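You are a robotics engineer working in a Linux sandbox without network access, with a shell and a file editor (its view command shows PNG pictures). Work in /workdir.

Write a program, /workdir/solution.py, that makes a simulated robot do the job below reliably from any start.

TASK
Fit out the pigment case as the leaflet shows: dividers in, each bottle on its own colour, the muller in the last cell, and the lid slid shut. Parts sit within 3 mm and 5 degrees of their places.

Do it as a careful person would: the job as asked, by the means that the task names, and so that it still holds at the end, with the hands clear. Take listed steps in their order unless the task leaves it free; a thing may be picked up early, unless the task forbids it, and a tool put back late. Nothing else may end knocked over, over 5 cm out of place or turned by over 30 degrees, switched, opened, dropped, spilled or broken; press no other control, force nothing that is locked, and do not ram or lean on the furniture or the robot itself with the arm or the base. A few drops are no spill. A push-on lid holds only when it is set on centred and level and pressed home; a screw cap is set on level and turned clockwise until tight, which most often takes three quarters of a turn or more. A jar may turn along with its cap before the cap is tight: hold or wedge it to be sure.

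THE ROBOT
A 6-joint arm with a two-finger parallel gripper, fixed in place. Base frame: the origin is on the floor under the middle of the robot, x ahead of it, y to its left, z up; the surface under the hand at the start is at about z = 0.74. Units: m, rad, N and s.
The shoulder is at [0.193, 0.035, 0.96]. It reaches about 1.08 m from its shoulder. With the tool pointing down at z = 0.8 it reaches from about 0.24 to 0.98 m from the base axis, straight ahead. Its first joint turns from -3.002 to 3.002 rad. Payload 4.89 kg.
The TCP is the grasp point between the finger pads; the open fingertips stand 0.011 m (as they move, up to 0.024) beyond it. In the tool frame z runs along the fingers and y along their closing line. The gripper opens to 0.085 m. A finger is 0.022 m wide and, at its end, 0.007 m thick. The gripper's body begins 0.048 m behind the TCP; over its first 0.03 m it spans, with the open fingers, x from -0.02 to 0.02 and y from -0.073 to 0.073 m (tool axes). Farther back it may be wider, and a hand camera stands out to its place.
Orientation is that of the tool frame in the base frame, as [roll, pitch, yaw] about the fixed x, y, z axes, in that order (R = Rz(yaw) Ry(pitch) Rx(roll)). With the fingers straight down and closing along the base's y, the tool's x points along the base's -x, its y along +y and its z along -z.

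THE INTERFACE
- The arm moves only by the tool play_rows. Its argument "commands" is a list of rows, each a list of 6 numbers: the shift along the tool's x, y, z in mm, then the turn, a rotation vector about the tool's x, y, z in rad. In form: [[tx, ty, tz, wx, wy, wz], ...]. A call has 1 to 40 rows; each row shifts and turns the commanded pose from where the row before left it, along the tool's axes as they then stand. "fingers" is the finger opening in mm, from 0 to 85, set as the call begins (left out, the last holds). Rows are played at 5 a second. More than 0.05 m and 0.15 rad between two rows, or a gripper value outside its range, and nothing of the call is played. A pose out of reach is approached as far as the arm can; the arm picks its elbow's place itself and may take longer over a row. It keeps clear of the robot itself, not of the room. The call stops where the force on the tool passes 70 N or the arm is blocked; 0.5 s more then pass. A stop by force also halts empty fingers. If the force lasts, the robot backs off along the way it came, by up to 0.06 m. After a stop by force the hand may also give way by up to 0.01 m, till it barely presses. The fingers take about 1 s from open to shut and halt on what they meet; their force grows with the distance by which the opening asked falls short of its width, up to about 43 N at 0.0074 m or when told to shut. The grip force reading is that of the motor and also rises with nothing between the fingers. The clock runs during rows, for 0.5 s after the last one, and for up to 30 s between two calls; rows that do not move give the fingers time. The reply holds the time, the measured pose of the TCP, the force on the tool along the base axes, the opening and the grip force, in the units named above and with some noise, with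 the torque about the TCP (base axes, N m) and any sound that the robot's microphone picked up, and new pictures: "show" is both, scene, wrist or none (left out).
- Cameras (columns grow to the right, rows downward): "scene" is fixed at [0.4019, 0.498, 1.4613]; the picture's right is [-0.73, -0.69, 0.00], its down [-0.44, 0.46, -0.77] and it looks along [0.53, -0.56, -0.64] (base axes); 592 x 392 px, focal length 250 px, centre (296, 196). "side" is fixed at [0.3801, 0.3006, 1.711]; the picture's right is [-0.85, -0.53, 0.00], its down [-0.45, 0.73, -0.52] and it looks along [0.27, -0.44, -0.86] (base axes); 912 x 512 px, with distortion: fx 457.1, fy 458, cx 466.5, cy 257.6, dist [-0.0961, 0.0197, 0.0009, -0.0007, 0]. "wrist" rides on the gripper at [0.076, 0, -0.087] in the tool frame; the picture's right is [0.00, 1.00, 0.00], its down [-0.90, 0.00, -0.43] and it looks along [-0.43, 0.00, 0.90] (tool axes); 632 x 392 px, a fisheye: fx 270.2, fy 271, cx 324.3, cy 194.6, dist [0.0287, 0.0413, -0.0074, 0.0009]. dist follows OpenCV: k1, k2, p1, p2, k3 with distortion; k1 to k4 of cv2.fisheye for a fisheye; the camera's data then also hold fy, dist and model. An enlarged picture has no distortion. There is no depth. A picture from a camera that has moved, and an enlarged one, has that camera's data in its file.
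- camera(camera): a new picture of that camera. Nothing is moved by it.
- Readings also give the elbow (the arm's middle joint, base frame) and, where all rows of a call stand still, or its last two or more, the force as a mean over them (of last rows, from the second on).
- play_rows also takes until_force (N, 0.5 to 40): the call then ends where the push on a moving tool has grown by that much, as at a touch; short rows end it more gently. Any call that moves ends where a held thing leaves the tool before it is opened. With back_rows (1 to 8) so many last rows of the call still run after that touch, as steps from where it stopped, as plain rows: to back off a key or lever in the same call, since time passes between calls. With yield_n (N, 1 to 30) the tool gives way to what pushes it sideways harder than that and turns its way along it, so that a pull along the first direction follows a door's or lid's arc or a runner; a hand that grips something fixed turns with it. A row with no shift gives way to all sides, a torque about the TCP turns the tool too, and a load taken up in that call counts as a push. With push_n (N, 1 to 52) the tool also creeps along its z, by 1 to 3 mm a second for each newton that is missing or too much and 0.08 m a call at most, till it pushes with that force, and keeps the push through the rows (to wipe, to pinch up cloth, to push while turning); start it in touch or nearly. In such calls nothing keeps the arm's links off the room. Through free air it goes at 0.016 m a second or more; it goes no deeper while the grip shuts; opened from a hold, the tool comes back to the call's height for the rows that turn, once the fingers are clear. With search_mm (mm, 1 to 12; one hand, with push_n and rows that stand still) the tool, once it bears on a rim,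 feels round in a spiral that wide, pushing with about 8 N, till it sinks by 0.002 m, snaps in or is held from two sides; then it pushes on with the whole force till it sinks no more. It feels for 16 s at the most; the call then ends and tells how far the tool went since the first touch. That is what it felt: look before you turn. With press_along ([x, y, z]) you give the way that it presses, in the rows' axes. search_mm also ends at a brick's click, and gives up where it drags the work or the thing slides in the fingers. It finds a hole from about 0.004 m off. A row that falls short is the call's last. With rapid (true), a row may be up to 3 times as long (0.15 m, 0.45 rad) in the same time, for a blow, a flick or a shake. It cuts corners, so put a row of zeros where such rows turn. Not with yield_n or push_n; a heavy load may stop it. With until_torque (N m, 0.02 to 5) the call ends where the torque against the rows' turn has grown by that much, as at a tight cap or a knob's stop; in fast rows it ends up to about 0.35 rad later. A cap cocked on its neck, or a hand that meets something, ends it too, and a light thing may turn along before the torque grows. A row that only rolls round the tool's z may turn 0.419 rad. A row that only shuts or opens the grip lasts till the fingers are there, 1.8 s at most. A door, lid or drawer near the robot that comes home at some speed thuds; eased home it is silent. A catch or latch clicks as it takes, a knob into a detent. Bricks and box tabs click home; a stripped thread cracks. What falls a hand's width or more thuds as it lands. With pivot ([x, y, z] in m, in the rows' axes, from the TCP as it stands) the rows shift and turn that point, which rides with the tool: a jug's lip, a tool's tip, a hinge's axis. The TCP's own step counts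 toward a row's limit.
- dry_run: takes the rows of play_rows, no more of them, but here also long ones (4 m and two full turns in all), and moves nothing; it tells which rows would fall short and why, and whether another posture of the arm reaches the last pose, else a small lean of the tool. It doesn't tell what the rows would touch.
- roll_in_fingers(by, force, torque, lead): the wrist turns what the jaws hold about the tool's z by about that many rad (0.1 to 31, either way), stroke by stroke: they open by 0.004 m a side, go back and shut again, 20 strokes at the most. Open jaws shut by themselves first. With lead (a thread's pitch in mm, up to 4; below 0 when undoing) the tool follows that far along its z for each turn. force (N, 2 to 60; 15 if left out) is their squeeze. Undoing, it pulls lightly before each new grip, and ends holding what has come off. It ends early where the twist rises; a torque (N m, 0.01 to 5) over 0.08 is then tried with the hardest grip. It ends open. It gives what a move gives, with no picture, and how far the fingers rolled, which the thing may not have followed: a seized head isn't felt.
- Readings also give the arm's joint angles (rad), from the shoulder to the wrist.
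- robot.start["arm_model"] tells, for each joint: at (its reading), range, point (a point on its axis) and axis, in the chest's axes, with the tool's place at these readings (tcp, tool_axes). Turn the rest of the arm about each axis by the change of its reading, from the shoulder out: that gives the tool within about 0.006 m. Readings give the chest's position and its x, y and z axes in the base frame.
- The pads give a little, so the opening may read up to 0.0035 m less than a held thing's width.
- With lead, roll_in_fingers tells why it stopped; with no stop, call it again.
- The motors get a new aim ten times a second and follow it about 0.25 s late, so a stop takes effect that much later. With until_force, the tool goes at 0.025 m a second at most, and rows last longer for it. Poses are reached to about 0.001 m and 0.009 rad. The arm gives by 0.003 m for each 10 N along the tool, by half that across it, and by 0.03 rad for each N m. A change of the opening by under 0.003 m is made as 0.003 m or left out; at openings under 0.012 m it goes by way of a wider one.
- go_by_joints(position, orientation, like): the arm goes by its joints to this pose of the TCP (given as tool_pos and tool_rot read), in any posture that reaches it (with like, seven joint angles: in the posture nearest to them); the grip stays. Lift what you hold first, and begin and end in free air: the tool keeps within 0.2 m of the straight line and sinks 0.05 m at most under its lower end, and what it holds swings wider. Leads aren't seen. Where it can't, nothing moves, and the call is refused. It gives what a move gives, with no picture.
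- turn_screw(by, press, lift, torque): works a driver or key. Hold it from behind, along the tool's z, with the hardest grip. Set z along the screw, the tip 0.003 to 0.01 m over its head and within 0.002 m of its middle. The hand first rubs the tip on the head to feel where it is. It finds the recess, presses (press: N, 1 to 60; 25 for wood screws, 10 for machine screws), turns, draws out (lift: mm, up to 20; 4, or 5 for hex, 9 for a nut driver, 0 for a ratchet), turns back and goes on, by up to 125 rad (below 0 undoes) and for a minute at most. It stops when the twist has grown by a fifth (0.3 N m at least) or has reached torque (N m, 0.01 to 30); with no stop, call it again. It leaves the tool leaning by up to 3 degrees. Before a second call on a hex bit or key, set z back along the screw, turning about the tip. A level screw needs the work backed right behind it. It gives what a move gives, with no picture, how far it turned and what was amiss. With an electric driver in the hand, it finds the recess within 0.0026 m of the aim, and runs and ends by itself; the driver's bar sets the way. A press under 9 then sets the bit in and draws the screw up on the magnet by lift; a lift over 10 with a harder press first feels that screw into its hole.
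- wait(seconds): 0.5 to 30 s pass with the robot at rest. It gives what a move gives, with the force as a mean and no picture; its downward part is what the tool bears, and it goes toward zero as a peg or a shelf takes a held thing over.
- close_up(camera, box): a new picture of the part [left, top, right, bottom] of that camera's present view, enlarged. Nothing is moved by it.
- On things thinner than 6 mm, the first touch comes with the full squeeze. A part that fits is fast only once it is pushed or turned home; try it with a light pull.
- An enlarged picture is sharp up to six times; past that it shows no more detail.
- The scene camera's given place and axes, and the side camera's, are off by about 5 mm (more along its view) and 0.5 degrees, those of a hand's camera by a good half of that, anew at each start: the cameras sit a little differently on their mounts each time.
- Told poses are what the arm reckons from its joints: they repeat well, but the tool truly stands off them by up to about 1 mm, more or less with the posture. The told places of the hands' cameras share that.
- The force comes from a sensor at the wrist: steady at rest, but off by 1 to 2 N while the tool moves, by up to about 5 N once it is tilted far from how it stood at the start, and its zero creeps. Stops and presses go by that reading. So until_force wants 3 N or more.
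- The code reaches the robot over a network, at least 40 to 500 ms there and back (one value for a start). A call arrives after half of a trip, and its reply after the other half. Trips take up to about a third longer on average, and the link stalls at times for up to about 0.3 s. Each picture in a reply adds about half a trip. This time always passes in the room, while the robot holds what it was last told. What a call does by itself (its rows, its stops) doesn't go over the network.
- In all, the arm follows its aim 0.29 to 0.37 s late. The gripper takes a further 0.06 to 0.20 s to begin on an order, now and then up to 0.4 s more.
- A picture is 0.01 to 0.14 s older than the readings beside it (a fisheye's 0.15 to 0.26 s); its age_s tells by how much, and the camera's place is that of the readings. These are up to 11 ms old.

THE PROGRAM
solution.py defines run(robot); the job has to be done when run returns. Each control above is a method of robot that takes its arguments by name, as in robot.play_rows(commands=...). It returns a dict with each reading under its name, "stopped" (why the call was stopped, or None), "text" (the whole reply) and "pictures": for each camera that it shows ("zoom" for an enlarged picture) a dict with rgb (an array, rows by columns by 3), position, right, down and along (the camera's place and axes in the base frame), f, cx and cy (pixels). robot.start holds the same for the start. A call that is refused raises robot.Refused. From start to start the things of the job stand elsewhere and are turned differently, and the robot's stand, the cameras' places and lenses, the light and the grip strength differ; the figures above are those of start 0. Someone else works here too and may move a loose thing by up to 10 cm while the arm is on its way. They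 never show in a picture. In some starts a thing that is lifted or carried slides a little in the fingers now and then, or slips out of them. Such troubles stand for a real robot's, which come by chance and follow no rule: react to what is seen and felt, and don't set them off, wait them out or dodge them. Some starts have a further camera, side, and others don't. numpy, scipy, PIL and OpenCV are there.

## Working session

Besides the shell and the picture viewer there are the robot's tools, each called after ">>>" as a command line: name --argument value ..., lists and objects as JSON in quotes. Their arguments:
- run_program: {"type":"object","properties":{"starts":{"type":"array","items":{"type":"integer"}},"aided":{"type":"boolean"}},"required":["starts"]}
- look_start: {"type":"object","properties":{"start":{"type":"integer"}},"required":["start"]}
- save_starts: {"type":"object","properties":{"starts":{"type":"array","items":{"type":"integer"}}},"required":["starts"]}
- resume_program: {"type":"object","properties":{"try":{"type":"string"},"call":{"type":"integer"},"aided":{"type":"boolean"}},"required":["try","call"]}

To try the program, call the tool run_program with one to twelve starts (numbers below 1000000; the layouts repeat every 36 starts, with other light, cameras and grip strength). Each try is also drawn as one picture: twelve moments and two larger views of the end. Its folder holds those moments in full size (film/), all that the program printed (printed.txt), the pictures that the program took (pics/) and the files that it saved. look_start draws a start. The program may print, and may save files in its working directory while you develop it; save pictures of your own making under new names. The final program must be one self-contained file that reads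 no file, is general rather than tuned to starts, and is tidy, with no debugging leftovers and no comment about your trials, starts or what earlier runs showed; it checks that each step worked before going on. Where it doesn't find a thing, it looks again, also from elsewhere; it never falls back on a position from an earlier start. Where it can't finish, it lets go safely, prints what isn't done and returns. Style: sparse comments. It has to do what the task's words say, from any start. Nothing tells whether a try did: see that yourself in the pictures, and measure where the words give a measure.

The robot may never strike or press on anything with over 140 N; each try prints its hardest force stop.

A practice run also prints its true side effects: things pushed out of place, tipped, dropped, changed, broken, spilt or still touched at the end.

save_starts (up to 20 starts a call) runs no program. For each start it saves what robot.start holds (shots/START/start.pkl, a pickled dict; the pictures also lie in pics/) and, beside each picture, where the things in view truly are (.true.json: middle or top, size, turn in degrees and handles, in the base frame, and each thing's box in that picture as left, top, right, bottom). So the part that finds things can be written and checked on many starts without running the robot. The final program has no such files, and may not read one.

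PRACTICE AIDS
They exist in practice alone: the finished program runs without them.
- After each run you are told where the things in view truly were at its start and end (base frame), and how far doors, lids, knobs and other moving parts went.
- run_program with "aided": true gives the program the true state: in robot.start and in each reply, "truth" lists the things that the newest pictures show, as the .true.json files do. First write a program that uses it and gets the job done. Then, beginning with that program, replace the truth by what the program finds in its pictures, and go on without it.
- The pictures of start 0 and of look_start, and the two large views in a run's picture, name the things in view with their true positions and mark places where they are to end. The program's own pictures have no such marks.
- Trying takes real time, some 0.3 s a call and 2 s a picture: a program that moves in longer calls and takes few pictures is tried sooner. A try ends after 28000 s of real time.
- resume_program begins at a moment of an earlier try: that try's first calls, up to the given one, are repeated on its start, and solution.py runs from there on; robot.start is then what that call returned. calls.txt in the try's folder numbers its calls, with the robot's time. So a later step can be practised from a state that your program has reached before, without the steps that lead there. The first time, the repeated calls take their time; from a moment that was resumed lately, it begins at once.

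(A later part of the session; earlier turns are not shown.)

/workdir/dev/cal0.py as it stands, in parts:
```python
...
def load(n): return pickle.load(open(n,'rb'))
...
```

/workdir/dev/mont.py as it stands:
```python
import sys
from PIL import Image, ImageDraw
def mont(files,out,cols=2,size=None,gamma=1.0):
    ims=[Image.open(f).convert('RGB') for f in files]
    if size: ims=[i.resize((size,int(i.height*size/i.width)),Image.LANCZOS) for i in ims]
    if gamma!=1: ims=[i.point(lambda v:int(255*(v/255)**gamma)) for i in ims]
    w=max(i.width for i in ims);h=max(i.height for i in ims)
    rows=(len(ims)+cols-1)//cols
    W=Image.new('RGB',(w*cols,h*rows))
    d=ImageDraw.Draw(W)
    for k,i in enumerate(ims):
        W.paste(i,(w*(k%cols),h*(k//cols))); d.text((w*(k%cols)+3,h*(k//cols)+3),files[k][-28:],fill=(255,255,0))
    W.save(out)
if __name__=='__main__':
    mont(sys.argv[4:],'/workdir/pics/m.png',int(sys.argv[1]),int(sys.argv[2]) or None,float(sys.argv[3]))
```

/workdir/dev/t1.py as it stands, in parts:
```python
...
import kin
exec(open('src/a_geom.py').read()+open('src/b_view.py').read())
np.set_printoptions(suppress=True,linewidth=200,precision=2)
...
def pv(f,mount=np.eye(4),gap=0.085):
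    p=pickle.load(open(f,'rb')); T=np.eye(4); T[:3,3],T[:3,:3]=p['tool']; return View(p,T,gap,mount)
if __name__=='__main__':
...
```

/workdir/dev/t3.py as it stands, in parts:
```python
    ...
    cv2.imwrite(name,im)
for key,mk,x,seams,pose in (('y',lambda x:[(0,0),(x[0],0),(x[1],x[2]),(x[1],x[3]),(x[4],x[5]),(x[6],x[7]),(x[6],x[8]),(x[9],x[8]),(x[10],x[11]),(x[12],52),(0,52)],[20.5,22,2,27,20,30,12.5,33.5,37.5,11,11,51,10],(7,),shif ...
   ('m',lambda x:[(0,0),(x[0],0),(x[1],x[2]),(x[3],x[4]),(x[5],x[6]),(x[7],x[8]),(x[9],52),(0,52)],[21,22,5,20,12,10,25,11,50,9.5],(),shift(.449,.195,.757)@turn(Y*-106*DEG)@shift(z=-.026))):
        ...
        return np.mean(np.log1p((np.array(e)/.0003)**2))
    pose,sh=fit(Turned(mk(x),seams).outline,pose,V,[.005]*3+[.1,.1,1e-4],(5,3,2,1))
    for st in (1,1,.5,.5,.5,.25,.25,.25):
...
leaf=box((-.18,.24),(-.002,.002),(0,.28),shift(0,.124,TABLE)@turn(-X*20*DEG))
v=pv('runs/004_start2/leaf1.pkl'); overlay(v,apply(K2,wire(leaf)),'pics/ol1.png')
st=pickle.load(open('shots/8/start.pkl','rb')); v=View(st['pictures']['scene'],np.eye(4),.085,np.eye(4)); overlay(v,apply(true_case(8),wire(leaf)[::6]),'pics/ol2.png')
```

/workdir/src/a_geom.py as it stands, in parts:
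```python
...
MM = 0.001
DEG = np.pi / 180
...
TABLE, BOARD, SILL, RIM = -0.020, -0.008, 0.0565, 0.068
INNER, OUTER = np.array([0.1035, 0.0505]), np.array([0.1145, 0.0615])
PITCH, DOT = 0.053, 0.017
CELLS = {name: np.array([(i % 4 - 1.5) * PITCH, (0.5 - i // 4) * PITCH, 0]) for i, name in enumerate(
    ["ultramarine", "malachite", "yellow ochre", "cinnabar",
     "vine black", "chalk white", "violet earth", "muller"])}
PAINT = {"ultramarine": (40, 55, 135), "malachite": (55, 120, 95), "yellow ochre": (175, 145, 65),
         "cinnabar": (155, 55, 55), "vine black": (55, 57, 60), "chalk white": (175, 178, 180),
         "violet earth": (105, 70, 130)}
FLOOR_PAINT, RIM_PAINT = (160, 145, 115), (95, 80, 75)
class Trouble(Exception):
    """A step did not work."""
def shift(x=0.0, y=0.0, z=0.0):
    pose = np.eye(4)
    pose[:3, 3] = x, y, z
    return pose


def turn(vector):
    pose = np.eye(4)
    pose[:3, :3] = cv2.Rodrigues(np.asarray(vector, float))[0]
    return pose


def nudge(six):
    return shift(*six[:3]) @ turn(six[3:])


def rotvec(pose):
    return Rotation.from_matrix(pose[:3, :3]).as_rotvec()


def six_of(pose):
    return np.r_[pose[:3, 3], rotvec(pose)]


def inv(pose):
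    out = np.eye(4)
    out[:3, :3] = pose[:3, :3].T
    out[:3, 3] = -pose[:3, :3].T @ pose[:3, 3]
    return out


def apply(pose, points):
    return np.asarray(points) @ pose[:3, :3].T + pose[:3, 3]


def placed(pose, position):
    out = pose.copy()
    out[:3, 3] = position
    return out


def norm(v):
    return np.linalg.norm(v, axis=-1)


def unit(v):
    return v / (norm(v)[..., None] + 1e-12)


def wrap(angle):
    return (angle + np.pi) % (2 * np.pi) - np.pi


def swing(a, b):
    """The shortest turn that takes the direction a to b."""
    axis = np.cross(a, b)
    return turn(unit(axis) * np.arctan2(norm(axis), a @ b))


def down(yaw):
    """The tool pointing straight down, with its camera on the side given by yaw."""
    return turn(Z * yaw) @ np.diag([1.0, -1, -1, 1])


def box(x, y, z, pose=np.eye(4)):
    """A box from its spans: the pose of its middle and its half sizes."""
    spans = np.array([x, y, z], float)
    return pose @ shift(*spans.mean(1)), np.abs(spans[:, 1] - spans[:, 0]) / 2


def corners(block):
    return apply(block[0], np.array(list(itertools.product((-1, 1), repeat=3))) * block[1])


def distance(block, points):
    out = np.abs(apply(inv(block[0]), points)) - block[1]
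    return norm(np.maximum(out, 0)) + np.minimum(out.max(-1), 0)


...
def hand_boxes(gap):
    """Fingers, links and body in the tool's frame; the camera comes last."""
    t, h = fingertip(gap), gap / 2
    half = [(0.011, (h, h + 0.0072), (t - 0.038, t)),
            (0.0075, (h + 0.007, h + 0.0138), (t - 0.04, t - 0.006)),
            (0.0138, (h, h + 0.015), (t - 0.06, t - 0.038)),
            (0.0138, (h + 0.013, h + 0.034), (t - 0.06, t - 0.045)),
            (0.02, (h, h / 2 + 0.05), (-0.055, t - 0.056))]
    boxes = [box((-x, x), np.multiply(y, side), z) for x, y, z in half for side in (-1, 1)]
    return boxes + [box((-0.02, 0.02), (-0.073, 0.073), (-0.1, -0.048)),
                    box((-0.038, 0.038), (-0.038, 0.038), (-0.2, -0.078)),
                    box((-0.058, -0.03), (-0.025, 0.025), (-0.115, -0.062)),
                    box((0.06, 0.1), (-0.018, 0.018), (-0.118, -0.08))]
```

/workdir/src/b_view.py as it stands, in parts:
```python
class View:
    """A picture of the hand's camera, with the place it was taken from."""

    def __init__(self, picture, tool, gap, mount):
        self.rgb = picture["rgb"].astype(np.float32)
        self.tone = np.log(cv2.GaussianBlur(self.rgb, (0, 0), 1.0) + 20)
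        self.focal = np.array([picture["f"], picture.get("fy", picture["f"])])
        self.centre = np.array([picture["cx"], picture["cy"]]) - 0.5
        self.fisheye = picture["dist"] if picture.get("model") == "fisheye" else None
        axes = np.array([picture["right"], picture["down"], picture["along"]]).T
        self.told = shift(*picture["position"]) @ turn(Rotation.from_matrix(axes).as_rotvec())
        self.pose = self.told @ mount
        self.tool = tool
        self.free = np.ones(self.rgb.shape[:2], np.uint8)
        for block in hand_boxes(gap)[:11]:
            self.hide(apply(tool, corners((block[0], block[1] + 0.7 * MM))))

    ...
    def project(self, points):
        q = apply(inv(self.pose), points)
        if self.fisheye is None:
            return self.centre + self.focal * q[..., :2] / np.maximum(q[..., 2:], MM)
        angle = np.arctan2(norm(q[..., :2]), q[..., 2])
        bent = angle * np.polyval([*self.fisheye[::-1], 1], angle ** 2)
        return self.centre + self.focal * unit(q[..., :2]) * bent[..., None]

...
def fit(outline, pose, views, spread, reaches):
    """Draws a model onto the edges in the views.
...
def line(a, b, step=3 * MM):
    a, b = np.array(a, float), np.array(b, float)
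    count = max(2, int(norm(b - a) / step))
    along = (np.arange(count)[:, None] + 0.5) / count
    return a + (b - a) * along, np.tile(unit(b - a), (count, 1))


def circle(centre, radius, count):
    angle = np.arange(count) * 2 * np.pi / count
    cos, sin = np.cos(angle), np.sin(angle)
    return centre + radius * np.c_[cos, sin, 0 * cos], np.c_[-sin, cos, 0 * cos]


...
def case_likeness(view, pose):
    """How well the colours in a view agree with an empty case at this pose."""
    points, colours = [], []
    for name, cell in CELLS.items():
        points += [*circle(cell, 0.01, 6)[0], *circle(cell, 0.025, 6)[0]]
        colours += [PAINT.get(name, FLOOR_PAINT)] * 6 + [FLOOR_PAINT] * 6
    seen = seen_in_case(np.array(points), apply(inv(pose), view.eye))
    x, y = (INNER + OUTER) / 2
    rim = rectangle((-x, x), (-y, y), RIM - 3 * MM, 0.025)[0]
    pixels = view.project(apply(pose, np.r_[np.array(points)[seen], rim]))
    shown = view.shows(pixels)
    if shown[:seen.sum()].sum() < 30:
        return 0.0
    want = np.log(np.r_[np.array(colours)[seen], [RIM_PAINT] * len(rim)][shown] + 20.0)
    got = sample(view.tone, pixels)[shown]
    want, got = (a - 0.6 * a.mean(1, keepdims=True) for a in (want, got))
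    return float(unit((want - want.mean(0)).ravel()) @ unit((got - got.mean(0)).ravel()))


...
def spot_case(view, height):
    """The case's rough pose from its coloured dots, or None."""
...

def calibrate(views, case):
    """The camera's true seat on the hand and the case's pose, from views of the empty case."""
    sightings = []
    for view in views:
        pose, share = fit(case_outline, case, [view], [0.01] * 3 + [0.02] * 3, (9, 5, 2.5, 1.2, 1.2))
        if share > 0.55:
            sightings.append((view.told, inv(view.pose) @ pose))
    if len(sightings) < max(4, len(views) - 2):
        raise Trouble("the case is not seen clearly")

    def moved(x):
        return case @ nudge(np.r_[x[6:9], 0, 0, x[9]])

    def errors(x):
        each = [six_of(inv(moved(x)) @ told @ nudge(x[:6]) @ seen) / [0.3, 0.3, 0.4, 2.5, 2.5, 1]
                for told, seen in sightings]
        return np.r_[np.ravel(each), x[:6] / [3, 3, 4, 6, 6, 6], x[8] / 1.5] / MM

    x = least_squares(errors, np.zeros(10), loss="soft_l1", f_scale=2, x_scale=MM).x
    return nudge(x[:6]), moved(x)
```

View /workdir/pics/m.png

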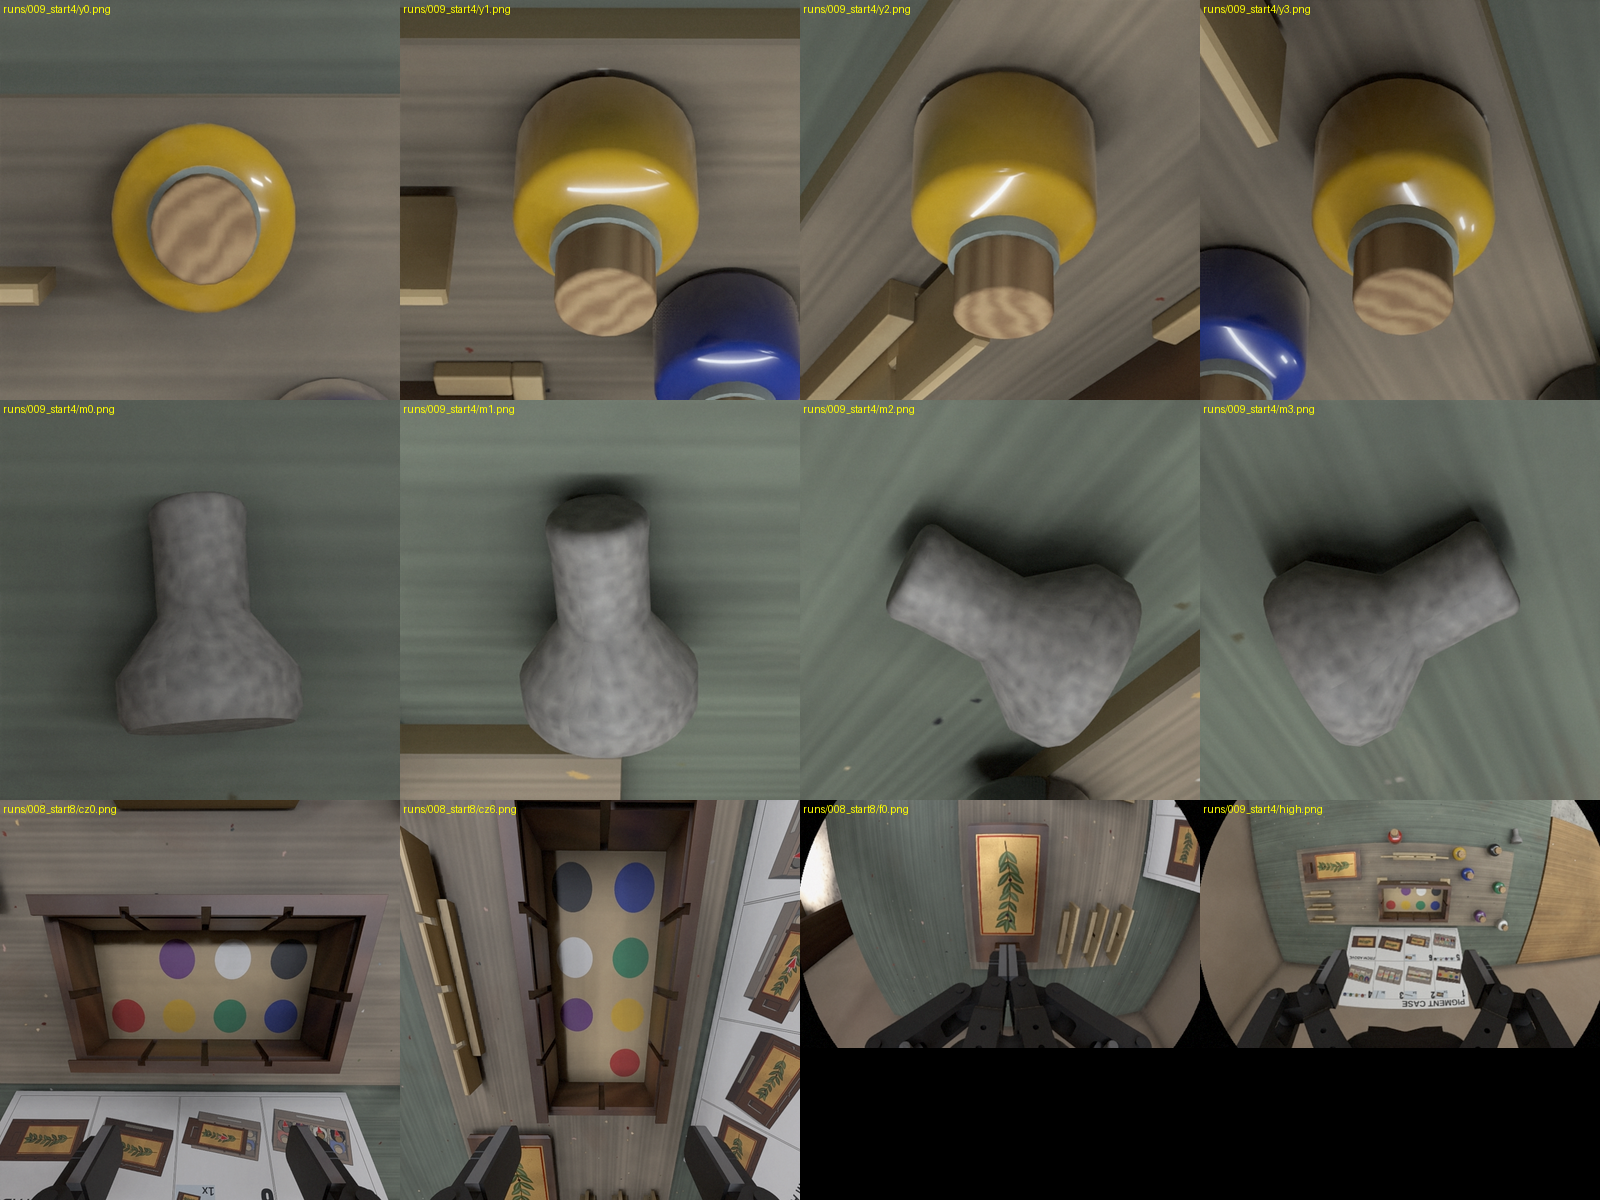

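```bash
cd /workdir; python3 - <<'E'
import pickle,numpy as np
from scipy.spatial.transform import Rotation as R
import sys; sys.path.insert(0,'dev'); from kin import down
p=pickle.load(open('runs/006_start2/gside.pkl','rb')); p['tool']=(np.array([0.6702,-0.4591,1.1317]),down(np.arctan2(.12,.3)+np.pi/2-0.1133)); pickle.dump(p,open('runs/006_start2/gside.pkl','wb'))
p=pickle.load(open('runs/004_start2/leaf1.pkl','rb')); p['tool']=(np.zeros(3),np.eye(3)); pickle.dump(p,open('runs/004_start2/leaf1.pkl','wb'))
s=open('dev/t3.py').read()
s=s.replace("[.005]*3+[.1,.1,1e-4]","[.005,.005,.005 if key=='m' else 1e-6]+[.1,.1,1e-4]").replace("(x[6],x[7]),(x[6],x[8]),(x[9],x[8])","(12.5,x[7]),(12.5,x[8]),(x[9],x[8])")
open('dev/t3.py','w').write(s)
E
python3 dev/t3.py &&  python3 dev/mont.py 4 480 1 pics/o{y0,y1,m0,m2,g0,g1,g2,t,l1,l2}.png
```

```text
[(0.0, 0.0), (19.5, 0.0), (22.0, 3.0), (22.0, 26.0), (19.75, 30.0), (12.5, 30.75), (12.5, 37.75), (11.25, 37.75), (11.5, 50.0), (11.0, 52.0), (0.0, 52.0)] 0.9529837369918823 0.4175881055994972 [538.27 -23.43 778.  ] 0.06744150452562564
[(0.0, 0.0), (20.25, 0.0), (22.0, 4.75), (21.75, 12.25), (11.0, 26.0), (11.25, 50.25), (8.5, 52.0), (0.0, 52.0)] 0.9826793670654297 0.28735940769844676 [448.87 195.   757.21] 105.91782476800662Traceback (most recent call last):
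  File "/workdir/dev/t3.py", line 26, in <module>
    v=pv('runs/009_start4/high.pkl',m)
  File "<string>", line 9, in pv
KeyError: 'tool'
```

View /workdir/pics/m.png

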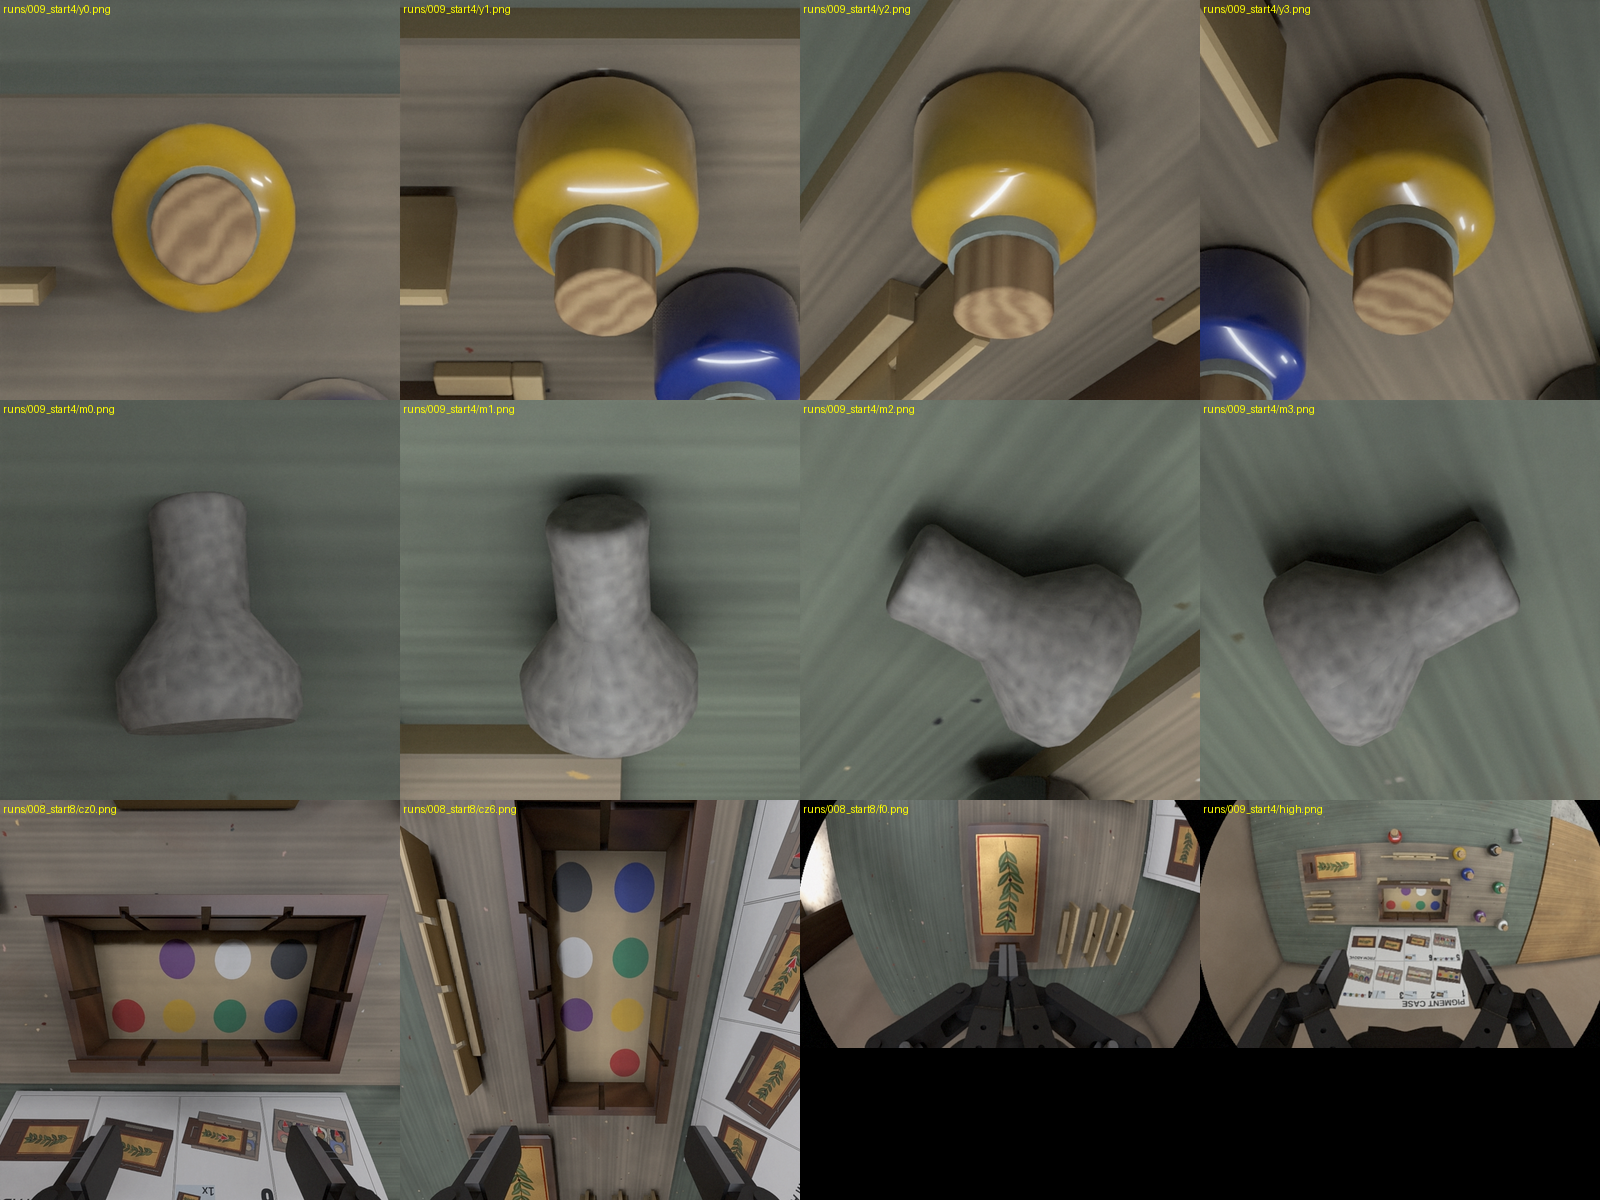

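```bash
cd /workdir; sed -i "s/T\[:3,3\],T\[:3,:3\]=p\['tool'\]/T[:3,3],T[:3,:3]=p.get('tool',(np.zeros(3),np.eye(3)))/" dev/t1.py; python3 dev/t3.py >/dev/null &&  python3 dev/mont.py 4 480 1 pics/o{y1,m0,g0,g1,g2,t,l1,l2}.png && echo ok
```

```text
ok
```

View /workdir/pics/m.png

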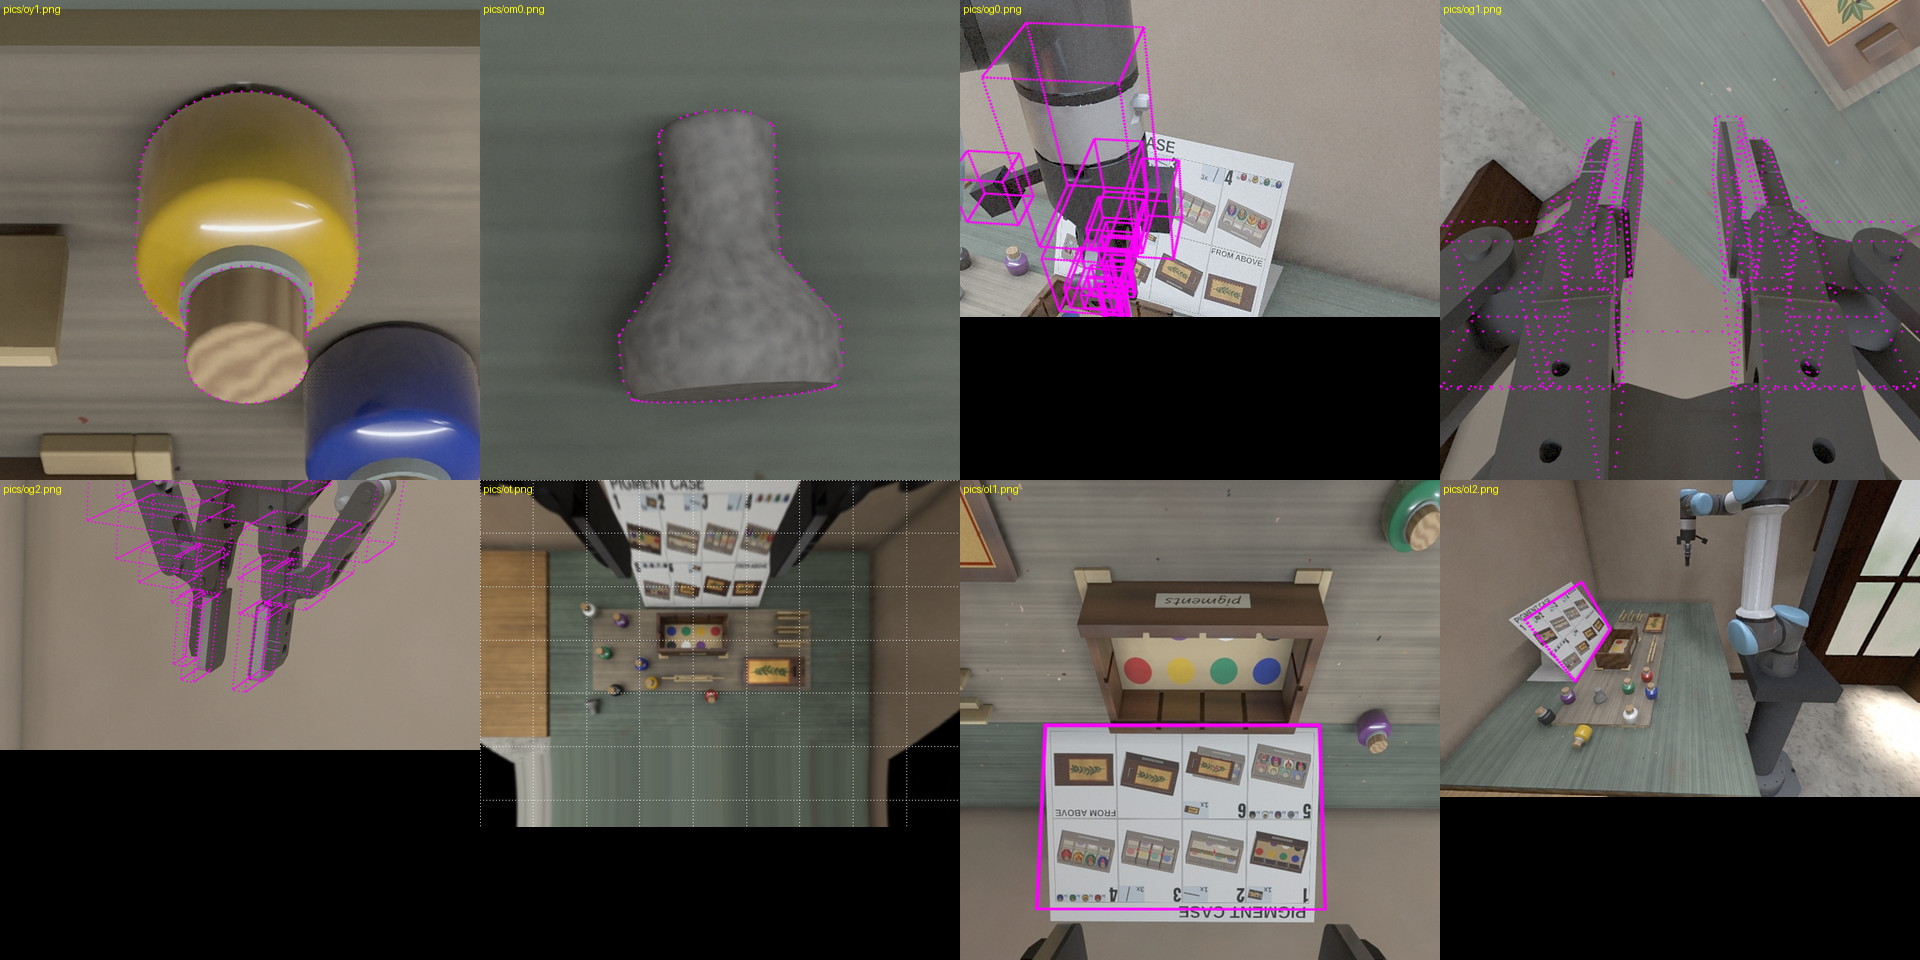

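```bash
cd /workdir; python3 - <<'E'
s=open('src/a_geom.py').read()
s=s.replace("box((-0.058, -0.03), (-0.025, 0.025), (-0.115, -0.062))","box((-0.055, -0.03), (-0.025, 0.025), (-0.11, -0.056))")
open('src/a_geom.py','w').write(s)
s=open('src/b_view.py').read()
s=s.replace("def __init__(self, picture, tool, gap, mount):","def __init__(self, picture, tool, gap, mount, lean):")
s=s.replace("self.pose = self.told @ mount","self.pose = leant(self.told, lean) @ mount")
s=s.replace('''    for name, cell in CELLS.items():
        points += [*circle(cell, 0.01, 6)[0], *circle(cell, 0.025, 6)[0]]
        colours += [PAINT.get(name, FLOOR_PAINT)] * 6 + [FLOOR_PAINT] * 6
''','''    for name, cell in CELLS.items():
        points += [*circle(cell, 0.009, 6)[0], cell * X, cell - X * np.sign(cell[0]) * PITCH / 2]
        colours += [PAINT.get(name, FLOOR_PAINT)] * 6 + [FLOOR_PAINT] * 2
''').replace("shown[:seen.sum()].sum() < 30","shown[:seen.sum()].sum() < 20")
s=s[:s.index("def calibrate")]+'''def calibrate(views, case):
    """From views of the empty case: the camera's true seat, the hand's lean and the case's pose."""
    sightings = []
    for view in views:
        pose, share = fit(case_outline, case, [view], [0.01] * 3 + [0.02] * 3, (9, 5, 2.5, 1.2, 1.2))
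        if share > 0.6:
            sightings.append((view.tool, inv(view.tool) @ view.told, inv(view.pose) @ pose))
    if len(sightings) < len(views) - 1:
        raise Trouble("the case is not seen clearly")

    def unpack(x):
        return nudge(x[:6]), turn([*x[10:], 0]), case @ nudge(np.r_[x[6:9], 0, 0, x[9]])

    def errors(x):
        mount, lean, pose = unpack(x)
        each = [six_of(inv(pose) @ leant(tool, lean) @ camera @ mount @ seen) / [0.3, 0.3, 0.4, 2, 2, 1]
                for tool, camera, seen in sightings]
        return np.r_[np.ravel(each), x[:6] / [3, 3, 4, 6, 6, 6], x[8] / 4, x[10:] / 5] / MM

    return unpack(least_squares(errors, np.zeros(12), loss="soft_l1", f_scale=2, x_scale=MM).x)
'''
open('src/b_view.py','w').write(s)
s=open('src/a_geom.py').read()
s=s.replace('''def norm(v):''','''def leant(pose, rotation):
    """The pose turned about its own origin, by a rotation in the base's axes."""
    return placed(rotation @ pose, pose[:3, 3])


def norm(v):''')
open('src/a_geom.py','w').write(s)
E
sed -i 's/return View(p,T,gap,mount)/return View(p,T,gap,mount,np.eye(4))/' dev/t1.py
cat > src/d_arm.py <<'E'


class Arm:
    """The robot's moves, in terms of tool poses."""

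    def __init__(self, robot):
        self.robot = robot
        self.mount, self.lean = np.eye(4), np.eye(4)
        self.note(robot.start)
        self.aim = self.pose
        self.lens = View(robot.start["pictures"]["wrist"], self.pose, self.gap, self.mount, self.lean)
        self.camera = inv(self.pose) @ self.lens.told
        model = robot.start["arm_model"]
        point, axis, tcp = (np.array(model[key]) for key in ("point", "axis", "tcp"))
        wrist = point[5] + axis[5] * ((tcp - point[5]) @ axis[5])
        self.base = point[0] + robot.start["chest position"]
        self.side = (point[5] - point[0]) @ axis[1]
        self.length = sum(norm(np.cross(point[j] - point[i], axis[1])) for i, j in ((1, 3), (3, 4)))
        self.link, self.hand = norm(wrist - point[5]), norm(tcp - wrist)

    def note(self, reply):
        self.reply = reply
        rotation = turn(Rotation.from_euler("xyz", reply["tool_rot"]).as_rotvec())
        self.pose = shift(*reply["tool_pos"]) @ self.lean @ rotation
        self.gap = reply["finger_gap"]
        self.force = np.array(reply.get("mean force", reply["contact_force"]))
        self.torque = np.array(reply["ft_torque"])

    def correct(self, mount, lean):
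        self.aim = leant(self.aim, lean @ inv(self.lean))
        self.mount, self.lean = mount, lean
        self.note(self.reply)

    def posture(self, pose):
        """How far the arm is stretched, the last joint's angle, the arm's heading and its wrist's points."""
        along = pose[:3, 2]
        wrist = pose[:3, 3] - self.hand * along - self.base
        heading = np.arctan2(wrist[1], wrist[0]) - np.arcsin(min(1, self.side / norm(wrist[:2])))
        across = np.array([-np.sin(heading), np.cos(heading), 0])
        link = unit(np.cross(along, across))
        joint = wrist - self.link * link
        roll = np.arctan2(link @ pose[:3, 1], -link @ pose[:3, 0])
        points = [wrist, wrist + 0.05 * along, joint, joint - 0.07 * across, joint - 0.14 * across]
        return norm(joint - self.side * across), roll, heading, self.base + points

    def reaches(self, pose, spare=4 * MM):
        stretch, roll, heading, _ = self.posture(pose)
        outward, sideways, up = turn(Z * heading)[:3, :3].T @ pose[:3, 2]
        return (0.22 < stretch < self.length - spare and abs(roll) < 2.85 and abs(sideways) < 0.93
                and np.arctan2(outward, -up) > -32 * DEG)

    def outward(self, point):
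        return unit((point - self.base) * (X + Y))

    def between(self, start, goal):
        """The way between two poses, as a function of 0..1, that keeps the last joint in its range."""
        ends = []
        for pose in (start, goal):
            _, roll, heading, _ = self.posture(pose)
            tilt = swing(-Z, pose[:3, 2])
            x = tilt[:3, :3].T @ pose[:3, 0]
            near = heading + np.pi - roll
            ends.append(np.r_[pose[:3, 3], rotvec(tilt), near + wrap(np.arctan2(x[1], x[0]) - near)])

        def at(share):
            state = ends[0] + (ends[1] - ends[0]) * share
            return nudge(state[:6]) @ down(state[6])

        change = ends[1] - ends[0]
        return at, norm(change[:3]), norm(change[3:6]) + abs(change[6])

    def steps(self, goals, pace):
        poses = [self.aim]
        for goal in goals:
            at, way, angle = self.between(poses[-1], goal)
            count = max(1, int(np.ceil(way / pace)), int(np.ceil(angle / 0.14)))
            sizes = [0.25, 0.6, *[1] * count, 0.6, 0.25] if way / count > 0.012 or angle > 0.2 else [1] * count
            poses += [at(share) for share in np.cumsum(sizes) / np.sum(sizes)]
        return poses

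    def move(self, *goals, pace=0.04, gap=None, feel=None):
        """Goes through the poses. With feel (N) it ends at a touch, and tells whether it did."""
        poses = self.steps(goals, pace)
        rows = [(six_of(inv(a) @ b) * [1000, 1000, 1000, 1, 1, 1]).tolist()
                for a, b in itertools.pairwise(leant(pose, inv(self.lean)) for pose in poses)]
        options = {} if gap is None else {"fingers": float(gap / MM)}
        if feel:
            options["until_force"] = feel
        for first in range(0, len(rows), 38):
            last = min(first + 38, len(rows))
            self.note(self.robot.play_rows(commands=rows[first:last] + [[0] * 6] * 2, **options))
            stopped = self.reply["stopped"]
            if feel and stopped and "as was asked" in stopped:
                way = unit(poses[last][:3, 3] - poses[first][:3, 3])
                nearest = min(poses[first:last + 1], key=lambda pose: norm(pose[:3, 3] - self.pose[:3, 3]))
                self.aim = shift(*way * (way @ (self.pose[:3, 3] - nearest[:3, 3]))) @ nearest
                return True
            if stopped or "out of reach" in self.reply["text"]:
                self.aim = self.pose
                raise Trouble(stopped or "a move fell short")
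            self.aim = poses[last]
        if not feel:
            self.aim = self.aim @ nudge(0.25 * six_of(inv(self.aim) @ self.pose))
        return False

    def grip(self, gap):
        self.note(self.robot.play_rows(commands=[[0] * 6] * 4, fingers=float(gap / MM)))

    def rest(self):
        self.note(self.robot.wait(seconds=0.5))

    def picture(self, point=None, half=0.0):
        """The hand camera's whole view, or an enlarged one that spans half around a point."""
        if point is None:
            picture = self.robot.camera(camera="wrist")["pictures"]["wrist"]
        else:
            self.lens.pose = self.pose @ self.camera
            size = np.array(self.lens.rgb.shape[1::-1])
            radius = min(np.arctan(half / norm(point - self.lens.eye)) * self.lens.focal[0], size[1] / 2)
            middle = np.clip(self.lens.project(point), 20, size - 20)
            reach = np.minimum(radius, np.minimum(middle, size - middle))
            frame = np.r_[middle - reach, middle + reach].astype(int).tolist()
            picture = self.robot.close_up(camera="wrist", box=frame)["pictures"]["zoom"]
        return View(picture, self.pose, self.gap, self.mount, self.lean)

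    def viewpoint(self, point, away, slant=10 * DEG, yaw=0.0):
        """A tool pose from which the camera sees a point from above, slanted as far as the reach needs."""
        out = self.outward(point)
        hinge = np.cross(out, Z)
        for angle in np.arange(slant, 65 * DEG, 5 * DEG):
            pose = turn(hinge * max(0, angle - 20 * DEG * np.cos(yaw))) @ down(np.arctan2(-out[1], -out[0]) + yaw)
            eye = point + away * turn(hinge * angle)[:3, 2]
            pose = placed(pose, eye - pose[:3, :3] @ self.camera[:3, 3])
            if self.reaches(pose, 0.01):
                return pose
        raise Trouble("a place cannot be looked at")
E
cat > src/e_bench.py <<'E'


RACKS = {"long": shift(0, -0.145, -0.005), "near": shift(0.345, -0.02, -0.005),
         "middle": shift(0.345, 0.03, -0.005), "far": shift(0.345, 0.08, -0.005)}
LID_REST = shift(0.29, -0.12, 0.003)


def fixtures():
    """The table, the room's walls, the leaflet, the board, the case and the racks, in the case's frame."""
    (ix, iy), (ox, oy) = INNER, OUTER
    blocks = [box((-2, 2), (-2, 2), (-1, TABLE)), box((0.67, 2), (-2, 2), (-1, 2)), box((-2, 2), (0.34, 2), (-1, 2)),
              box((-0.182, 0.242), (-0.003, 0.02), (0, 0.305), shift(0, 0.124, TABLE) @ turn(-X * 28 * DEG)),
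              box((-0.37, 0.43), (-0.19, 0.11), (TABLE, BOARD)), box((-0.124, 0.124), (-0.071, 0.071), (BOARD, 0)),
              box((-ox, ox), (iy, oy), (0, RIM)), box((-ox, ox), (-oy, -iy), (0, RIM)),
              box((-ox, -ix), (-oy, oy), (0, RIM)), box((ix, ox), (-oy, oy), (0, SILL))]
    for name, rack in RACKS.items():
        half = 0.076 if name == "long" else 0.04
        blocks.append(box((-half, half), (-0.0115, 0.0115), (-0.003, 0.01), rack))
    return blocks


def hand_points(gap):
    parts = []
    for i, block in enumerate(hand_boxes(gap)):
        ends = corners(block)
        parts += [ends] + [line(ends[a], ends[b], 0.005 if i < 4 else 0.018)[0]
                           for a in range(8) for b in range(a) if a ^ b in (1, 2, 4)]
    return np.concatenate(parts)


class Bench:
    """What stands on the table, and free ways over it."""

    def __init__(self, arm, case):
        self.arm, self.case = arm, case
        self.fixtures = fixtures()
        self.things = {}
        self.hands = {}

    def gaps(self, points, ignore=()):
        local = apply(inv(self.case), points)
        return np.min([distance(block, local) for block in self.fixtures]
                      + [shape.distance(apply(inv(pose), points))
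                         for name, (shape, pose) in self.things.items() if name not in ignore], 0)

    def clearance(self, pose, gap, ignore=()):
        key = round(gap / MM)
        if key not in self.hands:
            self.hands[key] = hand_points(gap)
        gaps = self.gaps(np.r_[self.arm.posture(pose)[3], apply(pose, self.hands[key])], ignore)
        return min(gaps[:5].min() - 0.075, gaps[5:].min())

    def overhead(self, pose, hang, rise):
        """A reachable pose above this one, with the hand and its load higher than the case."""
        lowest = apply(pose, np.r_[hand_points(self.arm.gap), hang])[:, 2].min()
        pose = shift(z=max(0, self.case[2, 3] + RIM + 0.02 + rise - lowest)) @ pose
        for _ in range(40):
            if self.arm.posture(pose)[0] < self.arm.length - 6 * MM:
                break
            pose = shift(*-0.004 * self.arm.outward(pose[:3, 3])) @ pose
        return pose

    def travel(self, goal, load=np.zeros((0, 3)), gap=None):
        """Up, across and down to the goal; load holds points of what is carried, in the tool's frame."""
        arm = self.arm
        for rise in (0, 0.03, 0.07, 0.12, 0.18):
            first, last = self.overhead(arm.aim, load, rise), self.overhead(goal, load, rise)
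            way = [arm.between(first, last)[0](share) for share in np.linspace(0, 1, 13)]
            if all(self.clearance(pose, max(arm.gap, gap or 0)) > 0.012 for pose in way[1:-1]):
                break
        else:
            raise Trouble("no free way for the hand")
        farthest = max(way, key=lambda pose: arm.posture(pose)[0])
        over = arm.posture(farthest)[0] - arm.length + 4 * MM
        bend = [shift(*-(2 * over + 0.01) * arm.outward(farthest[:3, 3])) @ farthest] if over > 0 else []
        stops = [arm.aim, first, *bend, last, goal]
        arm.move(*[b for a, b in itertools.pairwise(stops) if b is goal or not np.allclose(a, b)],
                 pace=0.03 if len(load) else 0.045, gap=gap)


def find_case(arm):
    """Looks for the case, sets the camera right on it, and returns the bench."""
    height = TABLE_HEIGHT - TABLE
    heading = np.arctan2(*arm.outward(arm.pose[:3, 3])[1::-1])
    headings = sorted((-0.9, -0.25, 0.25, 0.75), key=lambda angle: abs(angle - heading)) + [-1.45, 1.35]
    for radius, angle in itertools.product((0.6, 0.48), headings):
        lookout = shift(*arm.base[:2], height + 0.38) @ turn(Z * angle) @ shift(radius) @ down(np.pi)
        arm.move(placed(arm.aim, [*arm.aim[:2, 3], lookout[2, 3]]), lookout, gap=0.085)
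        view = arm.picture()
        case = spot_case(view, height)
        if case is None:
            continue
        bench = Bench(arm, case)
        bench.travel(arm.viewpoint(case[:3, 3], 0.3))
        view = arm.picture(apply(case, Z * 0.03), 0.16)
        nearer = spot_case(view, height)
        if nearer is None:
            continue
        bench.case, _ = fit(case_outline, nearer, [view], [0.01, 0.01, 0.002, 1e-6, 1e-6, 0.05], (8, 4, 2))
        views = [view]
        for x, y, yaw, tilt in ((0.07, -0.02, -90, 0), (-0.07, -0.02, -90, 0), (-0.12, -0.03, -170, 20),
                                (0, -0.05, -190, -20), (0, -0.12, -90, 15), (0.12, -0.03, -10, 20),
                                (0, 0.0, 10, -20)):
            pose = bench.case @ down(yaw * DEG) @ turn(-Y * tilt * DEG)
            pose = placed(pose, apply(bench.case, [x, y, 0.25]) - pose[:3, :3] @ arm.camera[:3, 3])
            bench.travel(bench.overhead(pose, np.zeros((0, 3)), 0))
            views.append(arm.picture(apply(bench.case, Z * 0.04), 0.14))
        try:
            mount, lean, bench.case = calibrate(views, bench.case)
        except Trouble:
            continue
        arm.correct(mount, lean)
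        return bench
    raise Trouble("the case is not found")
E
sed -i 's/^# The kit, in the case.s frame./TABLE_HEIGHT = 0.74\n\n&/' src/a_geom.py
cat > dev/hooks.py <<'E'

import pickle, time as _time
np.set_printoptions(suppress=True, linewidth=220, precision=2)
LOG = open('log.txt', 'w')
STATE = {'n': 0, 'calls': 0}
def log(*a): print(f"[{STATE['calls']}]", *a, file=LOG, flush=True)
_vinit = View.__init__
def _view_init(self, picture, tool, gap, mount, lean):
    _vinit(self, picture, tool, gap, mount, lean)
    self.n = STATE['n']; STATE['n'] += 1
    p = dict(picture); p['rgb'] = cv2.imencode('.png', picture['rgb'])[1]
    pickle.dump((p, tool, gap, mount, lean, STATE.get('truth'), STATE.get('bench') and STATE['bench'].case), open(f'v{self.n:03d}.pkl', 'wb'))
    log('view', self.n)
View.__init__ = _view_init
_binit = Bench.__init__
def _bench_init(self, *a):
    _binit(self, *a); STATE['bench'] = self
Bench.__init__ = _bench_init
class Spy:
    def __init__(self, robot):
        self._r = robot; self.start = robot.start; self.Refused = robot.Refused
    def __getattr__(self, name):
        def call(**kw):
            r = getattr(self._r, name)(**kw); STATE['calls'] += 1
            if r.get('truth') is not None: STATE['truth'] = r['truth']
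            if 'tool_pos' in r:
                extra = [l for l in r['text'].split('\n') if l.split(':')[0] not in ('time','tool_pos','tool_rot','contact_force','ft_torque','finger_gap','finger_force','joint angles','elbow','chest position','chest axes','mean force',"joints allow a turn about the tool's z of")]
                log('   .', name, len(kw.get('commands', [])), {k: (round(v,1) if isinstance(v,float) else v) for k, v in kw.items() if k != 'commands'}, r['tool_pos'], 'F', r.get('mean force', r['contact_force']), 'T', r['ft_torque'], 'g', r['finger_gap'], r['finger_force'], [e[:40] if 'as was asked' in e else e for e in extra] or '')
            return r
        return call
E
cat > dev/e2.py <<'E'
def run(robot):
    arm=Arm(Spy(robot)); t=_time.process_time()
    bench=find_case(arm)
    log('case',six_of(bench.case)*1000,'mount',six_of(arm.mount)*1000,'lean',six_of(arm.lean)*1000,_time.process_time()-t)
    T={}
    for u,v in ((-0.28,0.03),(-0.2,-0.17),(0.25,-0.1)):
        bench.travel(arm.viewpoint(apply(bench.case,[u,v,0]),0.38,20*DEG),gap=0.04)
        w=arm.picture(); log('survey',w.n)
        for t in STATE['truth']: T[t['name']]=t
    for n,t in T.items():
        if 'bottle' in n or 'muller' in n:
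            if t['tilt']>0 or n[:4] in ('ston','vine','chal'):
                bench.travel(arm.viewpoint(np.array(t['centre']),0.24))
                w=arm.picture(np.array(t['centre']),0.12); log('close',w.n,n)
E
cat src/*.py dev/hooks.py dev/e2.py > solution.py
```

```text
(no output)
```

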